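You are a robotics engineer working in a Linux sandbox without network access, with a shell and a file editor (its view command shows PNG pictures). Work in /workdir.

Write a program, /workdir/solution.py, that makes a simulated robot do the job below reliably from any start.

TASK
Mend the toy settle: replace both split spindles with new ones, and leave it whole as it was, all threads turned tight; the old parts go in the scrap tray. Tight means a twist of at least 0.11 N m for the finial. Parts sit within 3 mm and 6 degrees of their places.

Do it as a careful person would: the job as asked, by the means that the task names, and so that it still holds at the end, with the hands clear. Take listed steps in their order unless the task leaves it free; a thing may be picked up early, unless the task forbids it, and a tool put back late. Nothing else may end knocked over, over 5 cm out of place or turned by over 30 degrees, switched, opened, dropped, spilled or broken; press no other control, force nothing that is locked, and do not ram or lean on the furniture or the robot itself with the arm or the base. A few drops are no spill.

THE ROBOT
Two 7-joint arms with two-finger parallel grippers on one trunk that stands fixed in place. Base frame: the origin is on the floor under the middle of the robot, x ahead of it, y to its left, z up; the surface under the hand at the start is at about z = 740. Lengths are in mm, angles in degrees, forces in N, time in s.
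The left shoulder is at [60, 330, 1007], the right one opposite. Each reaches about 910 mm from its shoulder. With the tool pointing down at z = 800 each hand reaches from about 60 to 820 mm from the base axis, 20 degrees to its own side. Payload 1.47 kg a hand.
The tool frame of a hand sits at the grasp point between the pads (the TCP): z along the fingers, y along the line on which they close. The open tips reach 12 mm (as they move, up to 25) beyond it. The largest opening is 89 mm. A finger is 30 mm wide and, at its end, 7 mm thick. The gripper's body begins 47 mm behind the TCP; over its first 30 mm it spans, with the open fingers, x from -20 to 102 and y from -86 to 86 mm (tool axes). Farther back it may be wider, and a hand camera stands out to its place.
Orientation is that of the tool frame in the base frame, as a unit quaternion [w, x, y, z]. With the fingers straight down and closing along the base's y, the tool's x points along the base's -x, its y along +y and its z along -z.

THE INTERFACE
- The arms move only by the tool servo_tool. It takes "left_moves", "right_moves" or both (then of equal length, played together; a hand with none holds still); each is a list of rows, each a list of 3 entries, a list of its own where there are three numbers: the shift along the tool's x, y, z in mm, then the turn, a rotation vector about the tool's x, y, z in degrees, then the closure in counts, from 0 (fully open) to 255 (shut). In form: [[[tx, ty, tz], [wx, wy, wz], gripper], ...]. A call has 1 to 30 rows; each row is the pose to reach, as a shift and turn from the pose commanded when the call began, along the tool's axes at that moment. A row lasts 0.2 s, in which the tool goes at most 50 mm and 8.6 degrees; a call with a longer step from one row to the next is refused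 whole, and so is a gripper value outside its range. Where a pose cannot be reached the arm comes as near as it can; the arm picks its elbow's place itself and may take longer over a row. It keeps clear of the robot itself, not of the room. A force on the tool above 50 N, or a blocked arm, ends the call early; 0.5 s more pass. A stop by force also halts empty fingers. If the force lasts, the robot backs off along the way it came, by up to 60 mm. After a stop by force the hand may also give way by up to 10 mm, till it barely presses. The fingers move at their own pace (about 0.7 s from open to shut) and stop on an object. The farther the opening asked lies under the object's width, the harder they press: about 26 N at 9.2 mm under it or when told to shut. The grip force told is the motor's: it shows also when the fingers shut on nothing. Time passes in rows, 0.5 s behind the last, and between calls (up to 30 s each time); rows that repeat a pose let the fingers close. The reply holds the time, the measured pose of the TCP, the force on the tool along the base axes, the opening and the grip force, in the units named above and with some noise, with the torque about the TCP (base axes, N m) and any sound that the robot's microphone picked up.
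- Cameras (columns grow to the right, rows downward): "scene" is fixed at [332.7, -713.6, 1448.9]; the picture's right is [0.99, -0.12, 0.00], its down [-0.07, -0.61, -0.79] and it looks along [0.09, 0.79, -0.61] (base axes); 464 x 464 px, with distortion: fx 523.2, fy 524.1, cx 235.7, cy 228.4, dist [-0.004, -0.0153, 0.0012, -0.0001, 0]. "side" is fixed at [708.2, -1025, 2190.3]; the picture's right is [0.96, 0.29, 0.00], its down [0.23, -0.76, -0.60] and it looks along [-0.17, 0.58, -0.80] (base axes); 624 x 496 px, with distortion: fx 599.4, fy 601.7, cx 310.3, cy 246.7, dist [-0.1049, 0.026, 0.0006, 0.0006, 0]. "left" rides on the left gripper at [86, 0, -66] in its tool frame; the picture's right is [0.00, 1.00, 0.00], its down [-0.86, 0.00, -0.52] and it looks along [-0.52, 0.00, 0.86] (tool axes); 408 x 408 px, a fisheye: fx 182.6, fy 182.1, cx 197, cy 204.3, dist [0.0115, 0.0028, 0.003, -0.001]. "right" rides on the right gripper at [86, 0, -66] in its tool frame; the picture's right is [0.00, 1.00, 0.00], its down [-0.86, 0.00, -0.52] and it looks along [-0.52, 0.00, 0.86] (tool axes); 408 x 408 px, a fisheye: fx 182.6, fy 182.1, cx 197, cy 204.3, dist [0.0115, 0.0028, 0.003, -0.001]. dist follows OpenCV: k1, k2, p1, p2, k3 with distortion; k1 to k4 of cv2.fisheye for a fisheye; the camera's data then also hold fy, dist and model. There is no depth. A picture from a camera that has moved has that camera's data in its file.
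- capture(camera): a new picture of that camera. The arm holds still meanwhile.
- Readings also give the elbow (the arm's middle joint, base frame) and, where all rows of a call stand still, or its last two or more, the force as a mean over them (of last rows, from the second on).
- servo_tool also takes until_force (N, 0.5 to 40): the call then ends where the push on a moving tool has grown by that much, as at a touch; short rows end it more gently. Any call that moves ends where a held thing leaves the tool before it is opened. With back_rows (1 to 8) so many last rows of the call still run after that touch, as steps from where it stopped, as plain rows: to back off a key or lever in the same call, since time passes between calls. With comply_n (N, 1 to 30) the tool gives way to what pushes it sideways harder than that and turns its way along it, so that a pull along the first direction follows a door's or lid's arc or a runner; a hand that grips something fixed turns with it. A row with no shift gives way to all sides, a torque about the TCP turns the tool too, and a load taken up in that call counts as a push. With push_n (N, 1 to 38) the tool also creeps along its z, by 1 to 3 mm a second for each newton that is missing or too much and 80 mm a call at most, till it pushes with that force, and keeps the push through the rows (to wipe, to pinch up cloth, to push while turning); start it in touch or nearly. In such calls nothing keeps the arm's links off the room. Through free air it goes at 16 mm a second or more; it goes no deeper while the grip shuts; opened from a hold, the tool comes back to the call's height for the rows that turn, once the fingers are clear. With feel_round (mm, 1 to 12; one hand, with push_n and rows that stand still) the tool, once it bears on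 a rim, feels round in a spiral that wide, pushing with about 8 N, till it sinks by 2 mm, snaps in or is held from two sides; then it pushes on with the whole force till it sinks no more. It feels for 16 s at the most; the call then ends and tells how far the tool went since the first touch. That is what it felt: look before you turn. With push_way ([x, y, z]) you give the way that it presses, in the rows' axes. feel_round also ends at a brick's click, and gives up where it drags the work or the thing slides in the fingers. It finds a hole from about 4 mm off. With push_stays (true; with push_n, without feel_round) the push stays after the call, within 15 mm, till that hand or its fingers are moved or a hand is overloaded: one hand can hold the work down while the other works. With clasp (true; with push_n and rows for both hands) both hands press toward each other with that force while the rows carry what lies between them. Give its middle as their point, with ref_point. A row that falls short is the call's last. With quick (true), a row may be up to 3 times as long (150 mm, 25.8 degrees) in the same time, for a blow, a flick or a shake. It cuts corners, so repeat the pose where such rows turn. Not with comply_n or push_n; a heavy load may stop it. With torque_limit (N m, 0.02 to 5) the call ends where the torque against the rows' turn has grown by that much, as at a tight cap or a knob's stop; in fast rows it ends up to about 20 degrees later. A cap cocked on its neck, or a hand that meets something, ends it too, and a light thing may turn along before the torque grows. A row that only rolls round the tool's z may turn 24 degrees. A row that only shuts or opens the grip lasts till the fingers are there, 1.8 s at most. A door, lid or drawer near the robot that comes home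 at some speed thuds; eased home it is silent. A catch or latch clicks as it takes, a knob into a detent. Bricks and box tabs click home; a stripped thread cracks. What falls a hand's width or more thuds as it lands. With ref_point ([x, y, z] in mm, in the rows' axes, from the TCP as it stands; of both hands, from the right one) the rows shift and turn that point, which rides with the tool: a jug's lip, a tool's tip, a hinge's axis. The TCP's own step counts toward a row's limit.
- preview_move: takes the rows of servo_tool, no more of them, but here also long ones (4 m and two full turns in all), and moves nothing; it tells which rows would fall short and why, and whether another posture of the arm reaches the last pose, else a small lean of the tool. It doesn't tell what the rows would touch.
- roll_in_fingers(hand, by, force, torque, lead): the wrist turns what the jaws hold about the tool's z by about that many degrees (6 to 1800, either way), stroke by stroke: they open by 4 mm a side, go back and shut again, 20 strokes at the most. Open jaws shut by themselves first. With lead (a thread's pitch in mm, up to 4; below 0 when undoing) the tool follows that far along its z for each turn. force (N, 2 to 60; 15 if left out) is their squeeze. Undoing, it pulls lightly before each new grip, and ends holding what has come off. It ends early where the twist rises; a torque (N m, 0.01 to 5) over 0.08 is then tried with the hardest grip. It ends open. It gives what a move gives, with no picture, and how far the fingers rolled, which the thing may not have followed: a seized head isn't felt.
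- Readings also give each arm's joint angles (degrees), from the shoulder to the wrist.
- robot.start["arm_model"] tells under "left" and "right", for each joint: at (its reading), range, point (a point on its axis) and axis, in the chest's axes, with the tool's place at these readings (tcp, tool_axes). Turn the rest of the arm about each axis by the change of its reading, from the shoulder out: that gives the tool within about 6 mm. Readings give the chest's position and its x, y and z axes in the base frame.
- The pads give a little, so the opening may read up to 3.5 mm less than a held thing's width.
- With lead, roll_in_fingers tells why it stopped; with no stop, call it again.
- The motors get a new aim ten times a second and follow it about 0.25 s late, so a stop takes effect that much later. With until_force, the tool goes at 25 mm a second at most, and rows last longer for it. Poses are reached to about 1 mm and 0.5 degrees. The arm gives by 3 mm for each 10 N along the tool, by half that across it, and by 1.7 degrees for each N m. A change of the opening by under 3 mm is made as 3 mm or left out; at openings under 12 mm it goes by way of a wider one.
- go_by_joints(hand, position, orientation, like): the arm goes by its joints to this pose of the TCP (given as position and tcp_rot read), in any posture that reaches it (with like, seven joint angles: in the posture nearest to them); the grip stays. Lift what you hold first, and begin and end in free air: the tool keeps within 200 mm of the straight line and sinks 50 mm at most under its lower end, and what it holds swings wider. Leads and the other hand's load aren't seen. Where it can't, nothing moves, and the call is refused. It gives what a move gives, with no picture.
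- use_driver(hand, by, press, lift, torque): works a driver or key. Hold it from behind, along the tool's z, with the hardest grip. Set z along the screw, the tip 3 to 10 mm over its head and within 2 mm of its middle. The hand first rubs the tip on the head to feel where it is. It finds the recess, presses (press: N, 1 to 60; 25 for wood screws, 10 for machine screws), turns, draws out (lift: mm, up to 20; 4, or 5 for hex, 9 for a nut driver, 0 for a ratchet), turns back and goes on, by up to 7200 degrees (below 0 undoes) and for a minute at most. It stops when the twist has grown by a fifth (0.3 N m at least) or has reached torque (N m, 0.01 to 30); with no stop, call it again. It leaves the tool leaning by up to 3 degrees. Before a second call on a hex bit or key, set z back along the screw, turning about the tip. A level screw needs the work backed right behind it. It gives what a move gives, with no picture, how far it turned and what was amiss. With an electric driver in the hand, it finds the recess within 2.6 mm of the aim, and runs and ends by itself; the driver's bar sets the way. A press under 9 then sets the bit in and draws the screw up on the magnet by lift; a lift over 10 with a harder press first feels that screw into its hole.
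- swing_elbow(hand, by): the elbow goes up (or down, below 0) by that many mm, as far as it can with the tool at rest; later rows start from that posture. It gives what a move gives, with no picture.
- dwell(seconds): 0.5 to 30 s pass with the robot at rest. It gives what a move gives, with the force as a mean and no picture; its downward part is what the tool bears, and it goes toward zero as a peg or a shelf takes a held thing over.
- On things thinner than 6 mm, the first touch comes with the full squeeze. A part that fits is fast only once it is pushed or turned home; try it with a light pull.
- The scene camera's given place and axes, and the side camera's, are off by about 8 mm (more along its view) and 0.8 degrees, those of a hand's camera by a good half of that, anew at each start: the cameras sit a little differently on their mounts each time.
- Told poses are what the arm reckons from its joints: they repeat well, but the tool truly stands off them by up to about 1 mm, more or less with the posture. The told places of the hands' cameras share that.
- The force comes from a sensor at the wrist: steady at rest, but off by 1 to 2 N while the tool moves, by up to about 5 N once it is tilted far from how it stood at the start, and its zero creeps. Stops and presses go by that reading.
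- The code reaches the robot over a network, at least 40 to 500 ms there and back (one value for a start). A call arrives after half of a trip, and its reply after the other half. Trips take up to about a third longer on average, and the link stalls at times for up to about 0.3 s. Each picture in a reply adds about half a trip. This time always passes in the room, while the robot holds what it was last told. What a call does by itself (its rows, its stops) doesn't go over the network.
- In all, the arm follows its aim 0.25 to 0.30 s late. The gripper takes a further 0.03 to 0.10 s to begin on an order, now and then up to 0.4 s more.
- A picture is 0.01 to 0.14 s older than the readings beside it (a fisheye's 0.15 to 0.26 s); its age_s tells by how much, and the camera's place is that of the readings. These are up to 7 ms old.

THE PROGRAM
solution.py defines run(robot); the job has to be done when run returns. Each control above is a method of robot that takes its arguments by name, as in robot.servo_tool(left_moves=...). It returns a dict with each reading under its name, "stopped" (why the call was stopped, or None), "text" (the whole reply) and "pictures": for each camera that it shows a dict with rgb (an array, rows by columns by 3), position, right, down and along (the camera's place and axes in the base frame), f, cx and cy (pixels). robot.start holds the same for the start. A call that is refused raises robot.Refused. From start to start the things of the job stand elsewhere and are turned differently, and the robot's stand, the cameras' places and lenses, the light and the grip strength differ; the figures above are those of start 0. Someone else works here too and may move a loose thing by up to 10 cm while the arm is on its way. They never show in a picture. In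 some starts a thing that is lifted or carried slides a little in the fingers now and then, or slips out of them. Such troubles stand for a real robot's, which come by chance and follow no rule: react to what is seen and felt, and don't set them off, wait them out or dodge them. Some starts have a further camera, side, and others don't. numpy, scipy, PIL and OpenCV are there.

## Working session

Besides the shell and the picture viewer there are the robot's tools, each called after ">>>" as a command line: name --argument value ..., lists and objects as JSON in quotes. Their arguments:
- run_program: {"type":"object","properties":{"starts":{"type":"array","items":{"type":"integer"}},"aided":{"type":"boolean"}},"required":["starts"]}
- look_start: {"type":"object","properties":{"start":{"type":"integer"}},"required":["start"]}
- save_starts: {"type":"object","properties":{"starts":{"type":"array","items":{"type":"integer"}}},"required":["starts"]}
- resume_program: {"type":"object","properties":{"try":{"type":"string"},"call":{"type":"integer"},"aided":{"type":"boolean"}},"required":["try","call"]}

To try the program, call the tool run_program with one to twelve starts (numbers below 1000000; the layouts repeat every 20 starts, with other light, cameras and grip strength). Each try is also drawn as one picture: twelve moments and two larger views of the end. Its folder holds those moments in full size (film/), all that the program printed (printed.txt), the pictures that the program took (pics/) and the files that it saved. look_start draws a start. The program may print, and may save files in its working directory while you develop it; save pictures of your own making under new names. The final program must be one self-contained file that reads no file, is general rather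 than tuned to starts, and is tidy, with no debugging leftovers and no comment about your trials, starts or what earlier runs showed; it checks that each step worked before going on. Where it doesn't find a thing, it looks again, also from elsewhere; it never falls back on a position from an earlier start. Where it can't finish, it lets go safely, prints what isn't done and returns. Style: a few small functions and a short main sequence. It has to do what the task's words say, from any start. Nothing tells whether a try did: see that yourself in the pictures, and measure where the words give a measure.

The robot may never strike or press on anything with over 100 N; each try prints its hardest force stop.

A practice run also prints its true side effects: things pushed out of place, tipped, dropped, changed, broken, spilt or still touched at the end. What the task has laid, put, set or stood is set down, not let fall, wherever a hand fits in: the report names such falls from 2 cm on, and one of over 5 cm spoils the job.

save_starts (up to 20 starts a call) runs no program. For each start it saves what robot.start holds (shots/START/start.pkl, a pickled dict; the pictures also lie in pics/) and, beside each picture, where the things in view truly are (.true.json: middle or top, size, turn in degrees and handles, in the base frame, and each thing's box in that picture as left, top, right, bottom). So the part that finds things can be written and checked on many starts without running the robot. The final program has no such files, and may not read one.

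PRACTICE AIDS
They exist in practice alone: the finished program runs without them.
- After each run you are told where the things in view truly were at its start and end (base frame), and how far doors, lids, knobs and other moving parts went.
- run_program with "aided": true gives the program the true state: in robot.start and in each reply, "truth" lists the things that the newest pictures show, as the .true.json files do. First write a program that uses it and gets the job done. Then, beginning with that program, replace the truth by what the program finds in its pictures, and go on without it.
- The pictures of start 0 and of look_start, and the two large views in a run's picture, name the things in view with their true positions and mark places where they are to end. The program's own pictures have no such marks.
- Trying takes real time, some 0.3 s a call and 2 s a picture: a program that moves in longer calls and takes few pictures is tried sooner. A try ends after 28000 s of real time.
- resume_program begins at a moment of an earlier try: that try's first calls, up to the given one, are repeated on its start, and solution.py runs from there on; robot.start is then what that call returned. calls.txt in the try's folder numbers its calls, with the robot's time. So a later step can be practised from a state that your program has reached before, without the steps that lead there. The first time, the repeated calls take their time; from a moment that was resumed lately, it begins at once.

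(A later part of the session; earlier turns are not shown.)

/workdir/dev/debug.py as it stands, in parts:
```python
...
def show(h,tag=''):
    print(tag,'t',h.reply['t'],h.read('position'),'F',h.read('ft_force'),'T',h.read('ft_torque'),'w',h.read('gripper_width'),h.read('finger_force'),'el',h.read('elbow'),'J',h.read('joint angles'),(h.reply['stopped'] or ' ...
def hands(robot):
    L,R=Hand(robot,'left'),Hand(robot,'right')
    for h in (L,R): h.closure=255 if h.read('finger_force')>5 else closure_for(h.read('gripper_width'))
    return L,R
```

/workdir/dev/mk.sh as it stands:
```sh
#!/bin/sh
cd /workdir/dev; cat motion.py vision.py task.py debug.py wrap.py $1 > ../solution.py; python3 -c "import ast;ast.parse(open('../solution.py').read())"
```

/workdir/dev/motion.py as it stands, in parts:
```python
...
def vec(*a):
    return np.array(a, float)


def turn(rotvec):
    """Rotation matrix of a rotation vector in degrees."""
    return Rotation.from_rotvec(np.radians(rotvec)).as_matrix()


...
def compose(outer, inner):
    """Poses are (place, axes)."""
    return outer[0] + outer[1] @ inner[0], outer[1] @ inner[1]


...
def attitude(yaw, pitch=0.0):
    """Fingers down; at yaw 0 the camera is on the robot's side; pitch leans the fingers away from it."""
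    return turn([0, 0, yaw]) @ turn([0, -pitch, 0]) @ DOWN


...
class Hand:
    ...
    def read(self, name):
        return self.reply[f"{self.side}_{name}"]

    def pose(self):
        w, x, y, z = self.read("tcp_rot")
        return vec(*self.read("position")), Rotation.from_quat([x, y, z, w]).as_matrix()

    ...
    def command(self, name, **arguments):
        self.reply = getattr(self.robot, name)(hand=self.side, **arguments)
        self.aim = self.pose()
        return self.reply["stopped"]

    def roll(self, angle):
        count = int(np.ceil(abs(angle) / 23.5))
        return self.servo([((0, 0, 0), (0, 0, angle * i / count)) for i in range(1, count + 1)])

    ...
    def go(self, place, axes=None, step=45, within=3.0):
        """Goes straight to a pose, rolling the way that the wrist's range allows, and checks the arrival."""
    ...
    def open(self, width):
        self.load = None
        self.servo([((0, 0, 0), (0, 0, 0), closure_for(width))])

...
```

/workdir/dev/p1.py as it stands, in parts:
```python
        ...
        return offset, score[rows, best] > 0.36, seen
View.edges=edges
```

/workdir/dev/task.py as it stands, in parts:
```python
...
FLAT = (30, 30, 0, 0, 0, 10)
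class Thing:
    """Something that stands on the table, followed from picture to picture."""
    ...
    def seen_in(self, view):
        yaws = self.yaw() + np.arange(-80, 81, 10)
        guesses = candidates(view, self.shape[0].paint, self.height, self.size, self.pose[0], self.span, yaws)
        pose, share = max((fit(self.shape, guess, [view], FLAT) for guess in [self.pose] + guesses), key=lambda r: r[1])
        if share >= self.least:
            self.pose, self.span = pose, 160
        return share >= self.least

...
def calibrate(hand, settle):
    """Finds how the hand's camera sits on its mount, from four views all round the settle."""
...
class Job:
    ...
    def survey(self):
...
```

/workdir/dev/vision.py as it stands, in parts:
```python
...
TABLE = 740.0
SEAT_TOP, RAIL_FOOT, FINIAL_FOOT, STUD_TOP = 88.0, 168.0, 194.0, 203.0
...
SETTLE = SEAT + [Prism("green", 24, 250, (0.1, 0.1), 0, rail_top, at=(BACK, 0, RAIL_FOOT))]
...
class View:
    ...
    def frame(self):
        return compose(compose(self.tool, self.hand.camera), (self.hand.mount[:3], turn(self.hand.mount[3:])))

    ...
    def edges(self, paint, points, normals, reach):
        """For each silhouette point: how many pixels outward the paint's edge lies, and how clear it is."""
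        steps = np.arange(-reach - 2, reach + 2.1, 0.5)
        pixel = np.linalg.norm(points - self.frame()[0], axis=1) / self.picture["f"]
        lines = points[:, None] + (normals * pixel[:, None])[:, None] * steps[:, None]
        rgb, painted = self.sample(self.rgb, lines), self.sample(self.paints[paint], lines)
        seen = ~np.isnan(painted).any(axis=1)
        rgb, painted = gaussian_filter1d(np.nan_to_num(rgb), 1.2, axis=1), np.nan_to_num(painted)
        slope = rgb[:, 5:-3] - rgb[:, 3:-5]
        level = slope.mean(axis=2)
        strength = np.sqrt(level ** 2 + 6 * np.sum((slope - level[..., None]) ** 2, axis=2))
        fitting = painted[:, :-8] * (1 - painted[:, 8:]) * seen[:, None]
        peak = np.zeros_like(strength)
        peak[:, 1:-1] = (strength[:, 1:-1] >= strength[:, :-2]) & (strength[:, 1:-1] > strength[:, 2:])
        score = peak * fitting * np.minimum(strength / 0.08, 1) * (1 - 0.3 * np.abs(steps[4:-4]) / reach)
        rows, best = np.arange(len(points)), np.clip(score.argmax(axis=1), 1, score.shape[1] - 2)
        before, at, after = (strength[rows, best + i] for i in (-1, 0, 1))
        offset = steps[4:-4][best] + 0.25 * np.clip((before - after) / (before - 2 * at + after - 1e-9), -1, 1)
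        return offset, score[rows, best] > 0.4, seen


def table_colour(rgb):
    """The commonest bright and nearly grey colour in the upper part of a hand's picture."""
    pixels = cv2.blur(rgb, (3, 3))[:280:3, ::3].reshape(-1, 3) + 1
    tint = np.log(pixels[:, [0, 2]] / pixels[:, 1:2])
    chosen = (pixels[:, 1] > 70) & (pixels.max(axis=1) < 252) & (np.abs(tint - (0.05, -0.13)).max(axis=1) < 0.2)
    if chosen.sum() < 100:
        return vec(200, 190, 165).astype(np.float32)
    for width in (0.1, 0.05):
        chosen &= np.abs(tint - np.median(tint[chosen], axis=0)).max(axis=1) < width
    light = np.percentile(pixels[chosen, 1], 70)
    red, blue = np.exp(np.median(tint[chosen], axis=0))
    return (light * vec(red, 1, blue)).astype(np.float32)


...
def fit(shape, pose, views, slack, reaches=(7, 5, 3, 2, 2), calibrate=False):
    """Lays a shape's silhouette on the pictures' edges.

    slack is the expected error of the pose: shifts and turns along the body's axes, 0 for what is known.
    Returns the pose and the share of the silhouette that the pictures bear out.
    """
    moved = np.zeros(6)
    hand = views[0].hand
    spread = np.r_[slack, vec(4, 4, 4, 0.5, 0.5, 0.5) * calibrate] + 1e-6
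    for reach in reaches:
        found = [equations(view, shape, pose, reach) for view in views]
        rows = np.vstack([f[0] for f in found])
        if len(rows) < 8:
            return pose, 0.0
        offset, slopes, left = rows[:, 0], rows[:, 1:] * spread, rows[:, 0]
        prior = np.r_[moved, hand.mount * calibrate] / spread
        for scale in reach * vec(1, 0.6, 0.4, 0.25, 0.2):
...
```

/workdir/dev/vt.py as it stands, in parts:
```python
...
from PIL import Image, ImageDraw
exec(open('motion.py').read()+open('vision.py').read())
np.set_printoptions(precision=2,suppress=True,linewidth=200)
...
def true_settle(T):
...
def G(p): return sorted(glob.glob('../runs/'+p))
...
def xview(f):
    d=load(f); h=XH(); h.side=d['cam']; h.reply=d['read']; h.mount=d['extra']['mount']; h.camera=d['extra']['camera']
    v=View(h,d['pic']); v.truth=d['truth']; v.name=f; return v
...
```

```bash
cd /workdir/dev; python3 - <<'E'
v=open('vision.py').read()
a=v.index('        steps = np.arange(-reach - 2'); b=v.index('def table_colour')
new=open('p1.py').read().split('\n',1)[1].replace('View.edges=edges\n','')
v=v[:a]+new+'\n\n'+v[b:]
open('vision.py','w').write(v)
E
cat > t16.py <<'E'
exec(open('vt.py').read())
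exec(open('task.py').read())
from multiprocessing import Pool
def one(a):
    r,k=a
    fs=sorted(glob.glob(r+'/snap_*survey.calibrate.pkl'))[4*k:4*k+4]
    V=[xview(f) for f in fs]; h=V[0].hand
    for v in V: v.hand=h
    h.mount=np.zeros(6); ts=true_settle(V[0].truth) or true_settle(V[1].truth)
    settle=Thing("settle", SETTLE, SEAT_TOP, (110, 250), 0.25, ts[0]+[-7,-5,0], span=160)
    ok=[];places=[]
    for v in V: ok.append(settle.seen_in(v)); places.append(settle.pose[0])
    middle=np.mean(places,0); h.mount[:3]=np.mean([v.frame()[1].T@(middle-p) for v,p in zip(V,places)],0); m0=h.mount[:3].copy()
    settle.pose=middle,settle.pose[1]
    for _ in range(2): settle.pose,_s=fit(SETTLE,settle.pose,V,FLAT,calibrate=True)
    singles=[fit(SETTLE,settle.pose,[v],FLAT) for v in V]
    return f"{r[8:]} {h.side[0]} {sum(ok)} {m0} {h.mount} err {(settle.pose[0]-ts[0])[:2]} {np.array([s for p,s in singles])} {max(np.linalg.norm(p[0]-settle.pose[0]) for p,s in singles):.2f}"
with Pool(2) as P: print('\n'.join(P.map(one,[(r,k) for r in G('01[56]*') for k in (0,1)])))
E
export OMP_NUM_THREADS=1 OPENBLAS_NUM_THREADS=1; time python3 t16.py
```

```text
015_start10 r 4 [0.51 2.16 1.31] [-1.41  0.41  1.01 -0.38  0.38  0.21] err [0.43 0.32] [0.77 0.5  0.52 0.54] 0.23
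015_start10 l 4 [ 2.47 -0.26 -0.16] [ 2.42  0.93 -3.51 -0.05 -0.01 -0.1 ] err [-0.04  0.1 ] [0.77 0.52 0.58 0.57] 0.20
015_start11 r 4 [-0.33  2.47  1.49] [-1.43  0.86  4.33 -0.09  0.27  0.2 ] err [ 0.05 -0.32] [0.75 0.55 0.55 0.54] 0.23
015_start11 l 4 [-0.03 -0.77 -0.46] [-1.7  -4.52  8.01  0.08 -0.18 -0.06] err [0.53 0.35] [0.72 0.66 0.59 0.61] 0.10
015_start12 r 3 [-1.15 -1.57 -0.95] [-1.18 -3.83  5.36 -0.19  0.06  0.07] err [0.15 0.18] [0.71 0.54 0.53 0.55] 0.10
015_start12 l 4 [-0.48 -1.13 -0.68] [-1.48 -2.85  0.29 -0.27  0.2   0.16] err [0.14 0.21] [0.72 0.52 0.57 0.58] 0.20
015_start13 r 4 [0.59 3.35 2.02] [-0.91  1.02  2.   -0.47  0.28  0.19] err [ 0.36 -0.1 ] [0.75 0.56 0.52 0.52] 0.30
015_start13 l 4 [-1.33  2.59  1.57] [-0.67  1.83  1.65 -0.14 -0.12 -0.05] err [0.21 0.1 ] [0.77 0.65 0.58 0.6 ] 0.17
015_start14 r 3 [-3.45  2.47  1.48] [-5.4   0.47  7.8  -0.06 -0.    0.09] err [-0.1   0.17] [0.77 0.54 0.57 0.56] 0.40
015_start14 l 3 [2.77 3.46 2.09] [ 1.21 -0.34  5.06 -0.43  0.61  0.27] err [ 0.16 -0.82] [0.74 0.5  0.55 0.55] 0.24
015_start15 r 2 [2.08 1.69 1.02] [-3.25  3.35 -5.5  -0.37 -0.01  0.09] err [ 0.44 -1.31] [0.77 0.55 0.56 0.55] 0.16
015_start15 l 4 [-1.91 -1.25 -0.76] [-3.04 -2.53 -5.81 -0.7   0.08  0.17] err [ 0.05 -0.62] [0.77 0.52 0.59 0.56] 0.19
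015_start16 r 3 [-2.19  0.24  0.15] [ 0.52  1.27 -7.22  0.02 -0.22 -0.16] err [-0.03 -0.08] [0.77 0.53 0.57 0.55] 0.40
015_start16 l 3 [1.3  1.4  0.84] [ 2.86 -1.32  9.09 -0.37 -0.03 -0.11] err [ 0.68 -0.74] [0.76 0.52 0.59 0.57] 0.33
015_start17 r 4 [-1.78 -2.03 -1.23] [-3.51 -2.96 -4.65 -0.56  0.39  0.29] err [0.54 0.98] [0.79 0.57 0.57 0.56] 0.65
015_start17 l 3 [-3.02 -1.75 -1.08] [ 2.53  1.48 11.38 -0.19 -0.23 -0.2 ] err [-0.51 -0.66] [0.76 0.63 0.57 0.58] 0.16
015_start6 r 4 [0.26 1.42 0.85] [ 1.47  0.47  0.83 -0.2  -0.23 -0.15] err [0.04 0.74] [0.76 0.54 0.52 0.55] 0.16
015_start6 l 4 [ 0.32 -2.8  -1.69] [-0.53  0.03 -6.42  0.19  0.12  0.08] err [-0.38  2.26] [0.77 0.7  0.58 0.59] 0.55
015_start7 r 4 [ 4.26 -4.79 -2.9 ] [ 4.38 -4.59 -6.44 -0.3  -0.05 -0.15] err [ 0.29 -0.46] [0.77 0.56 0.57 0.55] 0.38
015_start7 l 4 [-1.44 -5.11 -3.09] [-2.11 -5.52 -2.18 -0.03  0.11  0.15] err [ 0.21 -0.19] [0.74 0.56 0.58 0.59] 0.16
015_start8 r 2 [-3.55 -1.75 -1.04] [ -2.36  -2.96 -13.79   0.03   0.09   0.12] err [ 0.38 -0.31] [0.77 0.52 0.56 0.58] 0.06
015_start8 l 4 [-2.55  3.54  2.14] [-4.88  2.89  3.9   0.02  0.44  0.4 ] err [-0.17  0.5 ] [0.72 0.67 0.57 0.58] 0.19
015_start9 r 2 [ 5.44 -0.6  -0.38] [ 6.12  5.07 -8.69 -0.28  0.07 -0.11] err [ 0.36 -0.83] [0.77 0.52 0.56 0.56] 0.36
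015_start9 l 4 [ 1.68 -1.2  -0.72] [-2.58  1.18 -6.86  0.02  0.23  0.23] err [-0.17  0.22] [0.77 0.52 0.58 0.57] 0.30
016_start0 r 4 [ 2.94 -3.84 -2.32] [ 3.81 -7.38  3.5  -0.31 -0.21 -0.24] err [0.17 0.07] [0.77 0.54 0.57 0.56] 0.27
016_start0 l 4 [ 0.12 -5.69 -3.43] [-0.56 -0.62 -3.48 -0.55  0.02 -0.  ] err [1.   0.25] [0.72 0.52 0.57 0.57] 0.21
016_start1 r 4 [3.49 5.14 3.12] [ 0.66  1.61  8.58 -0.28  0.38  0.22] err [ 0.7  -0.49] [0.77 0.54 0.53 0.54] 0.20
016_start1 l 4 [-1.62 -0.4  -0.24] [-1.34  1.24 -3.38  0.08 -0.1  -0.04] err [ 0.07 -0.57] [0.78 0.51 0.58 0.58] 0.15
016_start10 r 4 [0.51 2.16 1.31] [-1.41  0.41  1.01 -0.38  0.38  0.21] err [0.43 0.32] [0.77 0.5  0.52 0.54] 0.23
016_start10 l 4 [ 2.39 -0.28 -0.17] [ 2.39  0.97 -3.54 -0.04 -0.03 -0.08] err [-0.04  0.24] [0.77 0.51 0.59 0.56] 0.17
016_start18 r 4 [ 0.98 -1.8  -1.09] [ 2.21 -4.3   1.73 -0.31 -0.3  -0.21] err [ 0.35 -0.29] [0.77 0.56 0.56 0.55] 0.19
016_start18 l 4 [-2.52  3.23  1.96] [-1.84  1.54  1.82 -0.34 -0.14 -0.04] err [-0.01 -0.36] [0.75 0.71 0.59 0.59] 0.04
016_start19 r 4 [6.65 3.35 2.03] [ 5.72  2.21  1.9  -0.27  0.22 -0.01] err [ 0.03 -0.06] [0.77 0.53 0.57 0.55] 0.48
016_start19 l 3 [ 1.17 -0.76 -0.46] [-0.45 -1.62 -6.72 -0.26  0.28  0.18] err [ 0.7  -0.09] [0.77 0.5  0.57 0.57] 0.09
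016_start22 r 4 [7.43 4.09 2.48] [ 6.45  1.95  4.07 -0.3   0.2  -0.05] err [ 0.09 -0.1 ] [0.76 0.54 0.53 0.57] 0.16
016_start22 l 4 [0.14 2.7  1.63] [ 1.8   1.5  -1.28 -0.56 -0.24 -0.2 ] err [ 0.18 -0.54] [0.75 0.51 0.55 0.56] 0.31
016_start23 r 4 [1.99 3.81 2.31] [ 0.31  0.62  4.22 -0.51  0.25  0.15] err [ 0.1  -0.15] [0.77 0.54 0.54 0.55] 0.19
016_start23 l 4 [ 1.49 -1.31 -0.79] [ 1.16 -1.18 -5.49 -0.42  0.06  0.  ] err [-0.23 -0.31] [0.78 0.52 0.58 0.58] 0.28
016_start24 r 3 [8.99 8.64 5.19] [ 5.73  7.6  -2.5  -1.16  0.24 -0.02] err [0.23 0.22] [0.76 0.55 0.56 0.59] 0.14
016_start24 r 2 [8.4  5.62 3.38] [ 5.69  7.43 -2.56 -1.19  0.26  0.  ] err [0.22 0.36] [0.68 0.63 0.58 0.57] 0.31
016_start25 r 4 [-4.1  -5.25 -3.16] [-3.64 -4.49 -5.54 -0.05 -0.14 -0.  ] err [ 0.14 -0.51] [0.77 0.54 0.54 0.56] 0.24
016_start25 l 4 [-0.08 -1.63 -0.98] [-1.54 -2.28 -3.49 -0.37  0.32  0.26] err [ 0.11 -0.02] [0.77 0.52 0.58 0.58] 0.04
016_start26 r 3 [-0.48 -2.09 -1.26] [-0.2  -2.65 -7.49 -0.62  0.21  0.12] err [ 0.41 -0.19] [0.75 0.55 0.51 0.55] 0.15
016_start26 l 4 [-2.59  1.92  1.16] [-2.95  0.81  2.28 -0.12  0.03  0.1 ] err [ 0.03 -0.12] [0.77 0.7  0.6  0.59] 0.14
016_start29 r 4 [-0.46  0.26  0.16] [-0.23  1.7  -4.81 -0.16 -0.09 -0.05] err [ 0.19 -0.07] [0.77 0.53 0.55 0.56] 0.21
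016_start29 l 4 [ 3.96 -1.18 -0.72] [ 3.17 -2.79  1.66 -0.14  0.17  0.08] err [ 0.11 -0.29] [0.78 0.52 0.58 0.56] 0.18
016_start8 r 2 [-3.5  -1.8  -1.08] [ -2.6   -2.74 -13.81   0.05   0.12   0.15] err [ 0.56 -0.19] [0.76 0.52 0.57 0.59] 0.16
016_start8 l 4 [-2.52  3.55  2.15] [-5.21  2.76  3.97  0.01  0.48  0.44] err [-0.19  0.54] [0.73 0.59 0.57 0.58] 0.19
real	0m24.340s
user	0m45.612s
sys	0m0.999s
```

```bash
cd /workdir/dev; sed -i 's/vec(4, 4, 4, 0.5, 0.5, 0.5)/vec(4, 4, 7, 0.5, 0.5, 0.5)/' vision.py; cat > t16.py <<'E'
exec(open('vt.py').read())
exec(open('task.py').read())
from multiprocessing import Pool
WIDE=(14,10,7,5,3,2,2)
def A(h,V,settle):
    places=[]
    for v in V: settle.seen_in(v); places.append(settle.pose[0])
    middle=np.mean(places,0); h.mount[:3]=np.mean([v.frame()[1].T@(middle-p) for v,p in zip(V,places)],0)
    settle.pose=middle,settle.pose[1]
    for _ in range(2): settle.pose,_s=fit(SETTLE,settle.pose,V,FLAT,calibrate=True)
def B(h,V,settle):
    for _ in range(2): settle.pose,_s=fit(SETTLE,settle.pose,V,FLAT,reaches=WIDE,calibrate=True)
def C(h,V,settle):
    places=[fit(SETTLE,settle.pose,[v],(30,30,15,0,0,10),reaches=WIDE)[0][0] for v in V]
    middle=vec(*np.mean(places,0)[:2],TABLE); h.mount[:3]=np.mean([v.frame()[1].T@(middle-p) for v,p in zip(V,places)],0)
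    settle.pose=middle,settle.pose[1]
    for _ in range(2): settle.pose,_s=fit(SETTLE,settle.pose,V,FLAT,calibrate=True)
def one(a):
    r,k=a
    fs=sorted(glob.glob(r+'/snap_*survey.calibrate.pkl'))[4*k:4*k+4]
    V=[xview(f) for f in fs]; h=V[0].hand; cam=h.camera
    for v in V: v.hand=h
    ts=true_settle(V[0].truth) or true_settle(V[1].truth); out=[]
    rng=np.random.default_rng(sum(map(ord,r))+k); d=rng.normal(0,1,6)*[4,4,7,.5,.5,.5]; e=np.r_[rng.normal(0,7,2),0]
    for M in (A,B,C):
        h.mount=np.zeros(6); h.camera=compose(cam,(d[:3],turn(d[3:])))
        settle=Thing("settle", SETTLE, SEAT_TOP, (110, 250), 0.25, ts[0]+e, span=160)
        M(h,V,settle)
        singles=[fit(SETTLE,settle.pose,[v],FLAT) for v in V]
        out.append(min(s for p,s in singles)>0.4 and np.linalg.norm(settle.pose[0]-ts[0])<3)
    return out
with Pool(2) as P: R=np.array(P.map(one,[(r,k) for r in G('01[56]*') for k in (0,1)])); print(R.sum(0),len(R))
E
export OMP_NUM_THREADS=1 OPENBLAS_NUM_THREADS=1; time python3 t16.py; grep -h -m1 -A6 "snap_000" ../runs/01[56]*/log.txt | grep "fit seen_in" | awk '{print $NF}' | sort -n | uniq -c | tr '\n' ' '
```

```text
[48 48 48] 48
      1 0.29       1 0.33       3 0.36       1 0.37       1 0.38       1 0.39       1 0.40       1 0.41       2 0.42       2 0.43       1 0.44       3 0.48       1 0.49       5 0.58       3 0.59       1 0.60       4 0.61       8 0.63      10 0.64       9 0.65       1 0.66       2 0.67       3 0.70       3 0.72       6 0.73       3 0.74       4 0.75 
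real	0m43.022s
user	1m22.280s
sys	0m0.933s
```

```bash
cd /workdir; python3 - <<'E'
import re
for run in ('015_start15',):
  last=None
  for l in open(f'/workdir/runs/{run}/log.txt'):
    m=re.search(r'^(\d+) .* ([lr]) \[(.*?)\] q.* el\[(.*?)\] J\[(.*?)\]',l)
    if m:
        e=eval(m[4])
        if last is None or abs(e[1]-last)>22: print(m[1],m[2],m[3],'el',m[4],'J',m[5]); last=e[1]
E
cat > dev/e9.py <<'E'
def _run(r):
    L,R=hands(r)
    show(L,'start')
    for k in range(2):
        L.command('swing_elbow',by=80); show(L,'up'); print(L.reply['text'][-300:])
    L.go((466,300,1060),attitude(30)); show(L,'standby')
    L.command('swing_elbow',by=80); show(L,'up')
    L.go((446,148,1010),attitude(20)); show(L,'a')
    for k in range(4):
        L.roll(-282); show(L,'r'); L.roll(282); show(L,'r')
    L.go((250,-70,1005),attitude(90)); show(L,'park')
    L.go((250,-70,820),attitude(90)); show(L,'park low')
    L.go((250,-70,1055),attitude(90)); show(L,'park')
    L.go((466,300,1060),attitude(30)); show(L,'standby')
    L.go((490,300,1010),attitude(270)); show(L,'block')
    L.go((490,300,900),attitude(270)); show(L,'block')
E
cd dev; python3 - <<'E'
s=open('e9.py').read().replace("    show(L,'start')\n","    show(L,'start'); R.go((410,-360,1060),attitude(-180))\n")
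open('e9.py','w').write(s)
E
./mk.sh e9.py
```

```text
1 l 350.7, 173.8, 1125.2 el 53.2, 460.0, 1275.1 J 74.8, -34.2, -31.2, 116.1, -17.0, 93.9, -133.0
4 l 464.7, 301.3, 1059.6 el 58.0, 430.2, 1287.1 J 65.2, -24.6, -50.1, 115.9, -18.8, 81.1, -129.2
5 r 424.2, 20.5, 1054.6 el 108.0, -267.1, 1294.0 J 71.9, 5.9, -29.7, 96.4, 3.0, 78.6, -137.3
23 r 409.3, -291.5, 1059.3 el 32.0, -488.0, 1258.1 J 66.7, -39.3, -43.7, 124.7, -26.0, 85.8, 32.1
26 l 426.2, 58.4, 1055.9 el 96.1, 327.1, 1303.0 J 80.4, -6.0, -41.5, 107.1, -4.2, 77.6, -131.7
43 l 446.5, -68.5, 1020.7 el 120.1, 205.8, 1271.0 J 78.2, 19.0, -39.2, 88.2, 12.2, 77.3, -149.0
52 l 446.0, -69.0, 963.7 el 52.2, 96.0, 1190.9 J 104.8, 50.4, -86.3, 93.4, 50.8, 84.7, 109.3
53 l 446.1, -69.4, 963.6 el 118.0, 197.9, 1267.1 J 80.0, 20.5, -40.0, 96.3, 13.9, 68.1, -150.7
54 l 446.2, -68.9, 964.2 el 53.0, 95.8, 1191.0 J 104.7, 50.4, -86.3, 93.2, 50.6, 84.9, 109.8
55 l 446.5, -68.1, 965.0 el 117.9, 197.9, 1268.1 J 79.9, 20.4, -39.9, 96.2, 13.8, 68.3, -150.6
56 l 445.6, -69.0, 965.5 el 53.1, 97.0, 1192.1 J 104.8, 50.1, -86.2, 93.2, 50.3, 84.7, 109.9
57 l 445.5, -69.0, 965.7 el 118.0, 198.0, 1268.1 J 79.8, 20.4, -39.8, 96.0, 13.8, 68.6, -150.5
58 l 446.1, -68.9, 966.5 el 53.0, 98.0, 1193.2 J 104.7, 49.9, -86.0, 93.0, 50.1, 84.8, 109.7
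59 l 446.5, -68.5, 966.0 el 118.0, 198.0, 1267.9 J 79.8, 20.4, -39.8, 96.1, 13.8, 68.4, -150.5
60 l 446.0, -68.9, 966.7 el 53.9, 98.0, 1193.1 J 104.6, 49.8, -86.0, 93.0, 50.1, 84.9, 110.0
61 l 446.1, -69.2, 967.2 el 118.0, 197.8, 1267.9 J 80.0, 20.4, -40.1, 96.0, 14.0, 68.6, -150.9
62 l 446.4, -69.2, 968.2 el 55.0, 99.0, 1195.0 J 104.4, 49.5, -85.8, 92.7, 49.8, 84.9, 110.0
63 l 445.9, -68.7, 967.3 el 118.1, 199.0, 1267.8 J 79.9, 20.3, -39.9, 96.0, 13.8, 68.6, -150.7
64 l 445.7, -68.5, 968.1 el 54.0, 99.0, 1195.1 J 104.7, 49.3, -85.8, 93.0, 49.6, 84.7, 110.1
68 l 446.8, -67.8, 969.5 el 118.1, 198.8, 1268.2 J 79.9, 20.2, -40.2, 95.8, 13.9, 68.9, -150.5
69 l 446.1, -68.0, 970.2 el 54.0, 99.9, 1196.0 J 104.6, 49.1, -85.8, 92.7, 49.2, 84.8, 110.0
73 l 446.4, -68.4, 998.2 el 117.1, 202.0, 1270.0 J 80.6, 19.6, -41.5, 92.0, 13.5, 73.4, -142.9
74 l 377.3, -52.2, 999.8 el 94.8, 264.2, 1295.1 J 88.6, 5.3, -39.9, 106.6, 3.8, 69.4, -132.7
78 l 376.7, -52.2, 882.1 el 97.1, 222.0, 1281.9 J 88.1, 13.8, -39.7, 118.2, 11.4, 51.7, -138.1
84 l 376.3, -53.1, 1004.8 el 96.0, 266.1, 1295.0 J 86.5, 4.9, -37.5, 106.0, 3.4, 70.1, -132.2
85 l 447.5, 146.7, 1005.1 el 90.0, 375.0, 1300.0 J 77.9, -14.2, -47.9, 120.4, -11.6, 69.6, -131.4
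93 l 447.5, 146.4, 964.3 el 80.3, 338.1, 1304.0 J 49.3, -8.0, -23.0, 125.4, -3.5, 62.1, 143.7
94 l 447.3, 146.1, 963.9 el 94.1, 366.0, 1301.1 J 78.4, -12.0, -50.1, 125.6, -10.5, 62.4, -132.5
95 l 447.6, 146.5, 965.0 el 82.0, 340.1, 1304.1 J 52.8, -8.1, -26.3, 125.2, -4.2, 62.4, 144.5
96 l 448.1, 146.2, 965.5 el 93.1, 364.0, 1301.0 J 76.9, -11.7, -48.7, 125.3, -9.8, 62.6, -133.4
97 l 447.3, 146.4, 966.3 el 80.2, 339.0, 1304.0 J 49.7, -8.1, -23.3, 125.2, -3.6, 62.4, 143.8
98 l 447.4, 146.2, 965.6 el 93.0, 366.0, 1301.0 J 78.2, -12.0, -49.7, 125.4, -10.5, 62.7, -132.7
99 l 447.7, 146.3, 966.7 el 81.0, 339.9, 1304.1 J 52.0, -8.3, -25.5, 125.1, -4.0, 62.5, 144.1
100 l 447.3, 146.3, 967.3 el 93.0, 365.0, 1301.0 J 78.1, -12.0, -49.6, 125.0, -10.4, 63.2, -132.8
101 l 447.4, 146.8, 968.0 el 80.0, 340.9, 1304.0 J 51.2, -8.5, -24.7, 125.2, -4.0, 62.5, 144.4
102 l 447.1, 146.4, 967.5 el 93.0, 365.0, 1301.0 J 77.4, -12.0, -48.9, 125.2, -10.5, 63.0, -132.7
103 l 447.3, 146.8, 968.2 el 79.9, 341.0, 1303.9 J 51.5, -8.5, -25.0, 125.2, -4.0, 62.6, 144.5
109 l 446.9, 145.9, 968.8 el 92.1, 365.1, 1301.0 J 77.1, -12.0, -48.5, 125.0, -10.5, 63.3, -132.6
110 l 447.0, 146.5, 969.7 el 80.1, 339.9, 1304.0 J 51.6, -8.4, -24.9, 124.8, -4.3, 63.2, 144.7
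114 l 447.5, 146.1, 998.0 el 95.9, 382.8, 1297.9 J 83.6, -15.7, -53.1, 121.2, -13.4, 68.8, -143.7
115 l 378.0, 132.0, 1000.4 el 76.9, 433.1, 1286.0 J 80.0, -27.1, -40.9, 130.5, -18.5, 71.3, -132.2
119 l 379.0, 129.5, 881.8 el 94.2, 387.1, 1297.1 J 82.9, -16.8, -50.1, 143.2, -17.1, 48.8, -135.0
125 l 379.4, 130.1, 1009.5 el 77.3, 431.9, 1286.1 J 80.4, -27.0, -40.8, 129.0, -18.2, 72.7, -132.2
126 l 379.3, 129.2, 1009.8 el 51.1, 398.1, 1296.9 J 62.8, -21.8, -26.5, 129.0, -10.2, 71.0, -48.9
127 l 447.5, 36.2, 1009.7 el 106.9, 289.1, 1298.0 J 64.8, 2.2, -28.1, 107.5, 0.9, 70.8, -54.1
137 l 276.6, 38.7, 1003.8 el 52.2, 399.0, 1296.9 J 71.6, -22.9, -15.9, 132.4, -6.4, 69.8, -31.2
138 l 277.1, 38.1, 798.7 el 89.0, 294.1, 1301.0 J 70.5, -1.2, -17.3, 150.5, -0.4, 30.6, -36.7
139 l 276.4, 37.3, 773.8 el 97.0, 270.1, 1296.1 J 70.2, 3.7, -16.4, 150.9, 2.7, 25.6, -38.9
141 l 276.3, 38.4, 884.1 el 63.8, 356.0, 1303.0 J 68.3, -14.3, -14.8, 146.1, -4.7, 47.6, -33.3
144 l 276.2, 37.4, 1055.5 el 46.1, 399.1, 1296.0 J 69.2, -23.3, -12.9, 124.6, -5.1, 78.0, -32.0
146 l 465.6, 298.1, 1059.3 el 66.0, 443.0, 1281.9 J 71.0, -27.0, -53.7, 115.3, -21.4, 82.2, -126.3
147 r 410.3, -291.2, 1059.7 el 32.0, -485.1, 1259.0 J 66.4, -38.7, -43.5, 124.4, -25.7, 85.7, 31.9
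148 r 400.4, -33.8, 1056.2 el 94.1, -329.9, 1303.0 J 83.3, -7.1, -39.7, 108.2, -4.7, 77.5, 45.4
155 r 435.0, -34.9, 877.9 el 97.0, -276.2, 1297.0 J 64.6, 2.5, -11.3, 145.6, -106.2, 47.0, 145.4
158 r 404.6, -34.9, 1030.3 el 46.9, -397.0, 1296.9 J 70.7, -23.0, -11.1, 146.3, -83.4, 53.4, 112.7
159 r 487.0, -238.6, 1029.7 el 127.1, -370.0, 1294.0 J 107.1, -11.8, -87.4, 104.7, -12.6, 86.2, -2.2
163 r 529.6, -236.9, 868.9 el 216.0, -417.0, 1245.1 J 135.5, -31.5, -115.0, 111.1, -31.5, 69.0, 9.7
170 r 503.0, -250.3, 1009.3 el 144.0, -383.9, 1286.9 J 116.1, -15.7, -96.6, 104.6, -16.5, 84.1, -1.0
174 r 399.7, 72.3, 1010.6 el 200.1, -305.0, 1269.0 J 169.6, -23.8, -107.8, 97.1, -23.0, 76.4, 65.7
183 r 403.6, 75.4, 1029.8 el 258.1, -336.2, 1229.2 J 163.3, -43.2, -76.6, 127.0, -101.9, 96.7, 115.0
185 r 488.8, -238.4, 1030.1 el 265.9, -507.0, 1129.0 J 129.4, -70.1, -63.6, 98.4, -58.5, 119.6, 34.8
199 r 490.6, -218.7, 1060.4 el 271.8, -484.0, 1147.9 J 133.7, -65.9, -63.6, 92.3, -56.2, 121.0, 35.5
200 r 409.7, -291.0, 1060.0 el 176.0, -579.0, 1120.9 J 106.8, -74.1, -48.6, 119.4, -52.8, 115.1, 60.6
201 l 465.7, 298.3, 1059.3 el 64.9, 442.8, 1282.1 J 70.8, -27.0, -53.5, 115.4, -21.5, 82.1, -126.1
202 l 466.0, 298.7, 1059.4 el 42.9, 359.9, 1302.9 J 28.3, -15.2, -20.8, 116.5, -5.5, 77.7, 99.8
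207 l 527.9, 267.1, 1040.4 el 107.1, 324.8, 1301.0 J 28.1, -1.1, -20.1, 105.9, -0.5, 75.6, 103.1
215 l 527.6, 267.2, 840.6 el 162.0, 295.1, 1284.0 J 29.9, 11.6, -22.8, 126.2, 6.7, 43.4, 98.0
220 l 526.0, 267.1, 1054.8 el 104.0, 327.0, 1301.0 J 29.9, -1.8, -21.9, 104.4, -0.6, 77.4, 103.4
222 l 427.1, -33.7, 1055.1 el 119.9, 264.1, 1291.1 J 52.3, 7.3, -8.1, 93.8, 0.9, 78.7, -75.3
229 l 446.8, -35.3, 926.0 el 142.2, 242.1, 1279.1 J 49.9, 13.8, -7.1, 106.7, 1.8, 59.4, -77.4
242 l 533.1, 217.5, 1009.7 el 119.0, 309.9, 1297.8 J 45.4, 2.2, -32.6, 107.7, 1.2, 70.5, 108.4
246 l 532.0, 217.1, 905.3 el 140.1, 285.9, 1290.1 J 48.8, 8.6, -36.6, 119.1, 6.3, 54.2, 104.5
249 l 531.7, 216.3, 839.9 el 164.0, 262.9, 1278.1 J 46.5, 15.5, -34.0, 123.1, 12.3, 44.6, 100.5
254 l 531.8, 216.4, 1054.3 el 115.6, 313.1, 1298.9 J 47.4, 1.3, -34.3, 101.3, 0.8, 77.7, 108.8
265 l 447.3, 73.8, 905.3 el 115.1, 290.1, 1297.2 J 45.8, 3.1, -12.5, 124.1, 0.9, 52.7, -87.6
274 l 275.8, 38.2, 1004.5 el 23.0, 379.0, 1298.0 J 53.1, -22.1, 0.4, 132.6, 0.0, 69.4, -37.3
278 l 276.8, 38.3, 860.5 el 58.1, 330.9, 1304.8 J 52.1, -10.6, 1.2, 147.5, 0.3, 43.4, -37.6
281 l 276.6, 36.9, 815.2 el 79.1, 303.1, 1303.2 J 51.9, -3.7, 1.7, 149.7, 0.2, 34.1, -37.4
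282 l 276.3, 37.6, 773.9 el 102.1, 274.1, 1296.0 J 51.5, 3.5, 1.9, 150.9, -0.3, 25.8, -37.0
284 l 276.1, 38.7, 1003.6 el 23.1, 377.9, 1298.1 J 52.9, -21.9, 0.5, 132.4, 0.2, 69.6, -36.9
287 l 447.1, 36.6, 1005.7 el 108.9, 291.0, 1298.2 J 45.3, 1.9, -8.2, 108.3, 0.2, 69.9, -53.3
290 l 459.2, -37.8, 1005.4 el 142.9, 248.0, 1281.1 J 47.2, 13.0, -5.2, 94.5, 1.4, 72.5, -49.3
293 l 476.5, 33.0, 1004.7 el 128.1, 277.0, 1292.0 J 42.5, 6.8, -7.4, 102.7, 0.8, 70.5, -57.9
```

>>> run_program --starts '[15]' --aided true

```text
start 15: the program ran to its end; ended at 54 s after 25 calls; force stops 0; side effects: none; picture: runs/017_start15/film.png
truly, at the start (base frame, mm): toy settle seat middle [410.0, 40.0, 841.0], turned -90.0 degrees; cream spindle middle [446.0, 112.0, 867.0], turned -90.0 degrees; cream spindle middle [527.0, 268.0, 805.0], turned -84.0 degrees; cream spindle middle [446.0, 40.0, 867.0], turned -90.0 degrees; cream spindle middle [446.0, 4.0, 867.0], turned -90.0 degrees; cream spindle middle [532.0, 218.0, 805.0], turned -84.0 degrees; crest rail middle [446.0, 40.0, 928.0], turned -90.0 degrees; finial middle [446.0, 148.0, 950.0], turned -90.0 degrees; finial middle [446.0, -68.0, 950.0], turned -90.0 degrees; split spindle middle [446.0, 76.0, 867.0], turned -90.0 degrees; split spindle middle [446.0, -32.0, 867.0], turned -90.0 degrees; scrap top [523.0, -222.0, 745.0], turned -65.0 degrees; stubby wax brush middle [315.0, -300.0, 783.0], turned -90.0 degrees; spindle block middle [529.0, 243.0, 753.0], turned -84.0 degrees; brown wax pot middle [355.0, -360.0, 766.0], turned -90.0 degrees
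truly, at the end (base frame, mm): toy settle seat middle [410.0, 40.0, 841.0], turned -90.0 degrees; cream spindle middle [446.0, 112.0, 867.0], turned -90.0 degrees; cream spindle middle [527.0, 268.0, 805.0], turned -84.0 degrees; cream spindle middle [446.0, 40.0, 867.0], turned -90.0 degrees; cream spindle middle [446.0, 4.0, 867.0], turned -90.0 degrees; cream spindle middle [532.0, 218.0, 805.0], turned -84.0 degrees; crest rail middle [446.0, 40.0, 928.0], turned -90.0 degrees; finial middle [446.0, 148.0, 950.0], turned -90.0 degrees; finial middle [446.0, -68.0, 950.0], turned -90.0 degrees; split spindle middle [446.0, 76.0, 867.0], turned -90.0 degrees; split spindle middle [446.0, -32.0, 867.0], turned -90.0 degrees; scrap top [523.0, -222.0, 745.0], turned -65.0 degrees; spindle block middle [529.0, 243.0, 753.0], turned -84.0 degrees; wooden clothes peg middle [575.0, 358.0, 748.0], turned -88.0 degrees; wooden clothes peg middle [575.0, 405.0, 748.0], turned -93.0 degrees; wooden clothes peg middle [575.0, 452.0, 748.0], turned -87.0 degrees
.04, 0.03, 0.01] w 88.7 0.1 el [45.0, 366.1, 1302.1] J [33.1, -15.5, -25.1, 116.1, -6.6, 78.2, -139.9] 
a t 11.5 [446.1, 148.0, 1010.0] F [0.2, 0.4, 0.2] T [-0.06, 0.01, 0.01] w 88.7 0.1 el [68.1, 339.9, 1304.1] J [41.0, -10.0, -14.6, 120.2, -2.8, 69.5, -132.6] 
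r t 14.6 [446.0, 148.5, 1010.2] F [0.1, 0.4, -0.1] T [-0.05, 0.01, 0.0] w 88.7 0.0 el [59.1, 322.9, 1305.0] J [16.3, -9.9, 8.3, 120.4, 1.6, 69.2, 145.8] 
r t 17.6 [445.8, 148.3, 1010.2] F [0.0, 0.2, -0.2] T [-0.03, -0.01, 0.01] w 88.7 0.1 el [65.9, 339.0, 1303.9] J [38.3, -10.1, -12.1, 120.4, -2.3, 69.2, -132.9] 
r t 20.7 [445.7, 148.3, 1010.2] F [0.0, 0.3, 0.3] T [-0.05, -0.01, 0.01] w 88.7 0.0 el [60.0, 324.0, 1304.7] J [18.8, -9.7, 6.0, 120.2, 1.1, 69.5, 146.5] 
r t 23.8 [446.4, 147.7, 1009.9] F [0.4, -0.4, 0.1] T [0.04, 0.05, 0.0] w 88.7 0.0 el [65.8, 337.2, 1305.0] J [36.2, -9.8, -10.3, 120.3, -1.7, 69.2, -133.6] 
r t 26.8 [446.1, 147.6, 1010.0] F [0.1, 0.0, 0.0] T [-0.01, 0.01, 0.0] w 88.7 0.1 el [58.8, 323.0, 1304.9] J [16.7, -9.8, 8.0, 120.3, 1.5, 69.2, 146.1] 
r t 29.9 [446.1, 147.8, 1010.1] F [0.4, 0.2, -0.2] T [-0.04, 0.05, 0.0] w 88.7 0.1 el [67.0, 339.0, 1303.8] J [38.6, -10.0, -12.4, 120.3, -2.3, 69.3, -133.1] 
r t 32.9 [446.2, 148.1, 1010.2] F [0.1, -0.3, -0.1] T [0.05, 0.01, 0.01] w 88.7 0.1 el [60.1, 325.0, 1305.0] J [19.6, -9.7, 5.4, 120.2, 0.7, 69.4, 146.8] 
r t 36.0 [445.9, 148.5, 1009.9] F [0.4, 0.2, 0.2] T [-0.02, 0.06, 0.01] w 88.7 0.1 el [67.0, 337.1, 1305.0] J [36.7, -9.8, -10.7, 120.2, -1.9, 69.4, -133.7] 
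park t 39.3 [249.4, -69.9, 1006.0] F [0.1, -0.2, -0.1] T [0.02, 0.02, 0.01] w 88.7 0.1 el [60.9, 308.9, 1303.9] J [49.3, -6.6, 14.7, 117.5, 1.5, 69.0, -26.8] 
park low t 40.9 [249.8, -70.0, 820.0] F [0.5, -0.9, 0.7] T [0.12, 0.06, 0.03] w 88.7 0.0 el [112.0, 249.1, 1288.9] J [48.9, 8.8, 15.7, 133.4, -4.0, 38.3, -22.6] 
park t 42.8 [250.0, -69.1, 1054.3] F [0.3, -0.4, 0.1] T [0.06, 0.05, 0.0] w 88.7 0.0 el [56.0, 311.9, 1304.2] J [46.7, -7.7, 16.5, 110.7, 2.4, 76.7, -27.2] 
standby t 47.5 [465.4, 299.6, 1058.9] F [0.2, -0.3, -0.2] T [0.04, 0.03, 0.0] w 88.7 0.1 el [43.9, 368.2, 1302.1] J [33.8, -15.8, -25.6, 116.4, -6.9, 78.1, -139.6] 
block t 52.3 [490.0, 300.4, 1009.9] F [-0.1, -0.3, 0.1] T [0.05, -0.02, 0.01] w 88.7 0.0 el [67.2, 331.8, 1304.9] J [7.4, -8.9, -3.2, 119.5, -0.6, 69.3, 94.4] 
block t 53.6 [489.7, 299.9, 900.5] F [-0.2, 0.1, 0.3] T [-0.02, -0.04, 0.0] w 88.7 0.0 el [99.0, 328.1, 1302.1] J [7.0, -2.5, -3.0, 131.4, -0.2, 51.1, 94.2] 
t 53.6 calls 25 real 35
```

```bash
cd /workdir; head -12 runs/017_start15/printed.txt | cut -c1-420
```

```text
start t 0.0 [350.7, 173.8, 1125.3] F [0.0, 0.0, 0.0] T [0.0, 0.0, 0.0] w 88.7 0.1 el [53.2, 460.0, 1275.1] J [74.8, -34.2, -31.2, 116.1, -17.0, 93.9, -133.0] 
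up t 5.5 [350.6, 173.6, 1125.0] F [0.1, 0.1, 0.0] T [-0.02, 0.03, 0.0] w 88.7 0.0 el [2.2, 403.9, 1290.1] J [45.3, -28.2, -12.1, 116.8, -5.7, 90.8, -145.5] 
 -0.5, -0.1]
right_ft_torque: [0.07, -0.03, 0.0]
right_gripper_width: 88.7
right_finger_force: 0.1
right_joint angles: [23.6, -27.3, -22.4, 125.4, -10.3, 80.3, 5.0]
right_elbow: [-15.1, -385.0, 1290.0]
chest position: [0.2, 0.1, 1006.9]
chest axes: [[1.0, 0.0, 0.0], [0.0, 1.0, 0.0], [0.0, 0.0, 1.0]]
up t 6.4 [350.6, 173.7, 1125.3] F [0.3, 0.0, -0.1] T [0.0, 0.04, 0.0] w 88.7 0.0 el [1.9, 404.0, 1288.9] J [45.4, -28.2, -12.2, 116.7, -5.7, 90.8, -145.5] 
 -0.9, -0.2]
```

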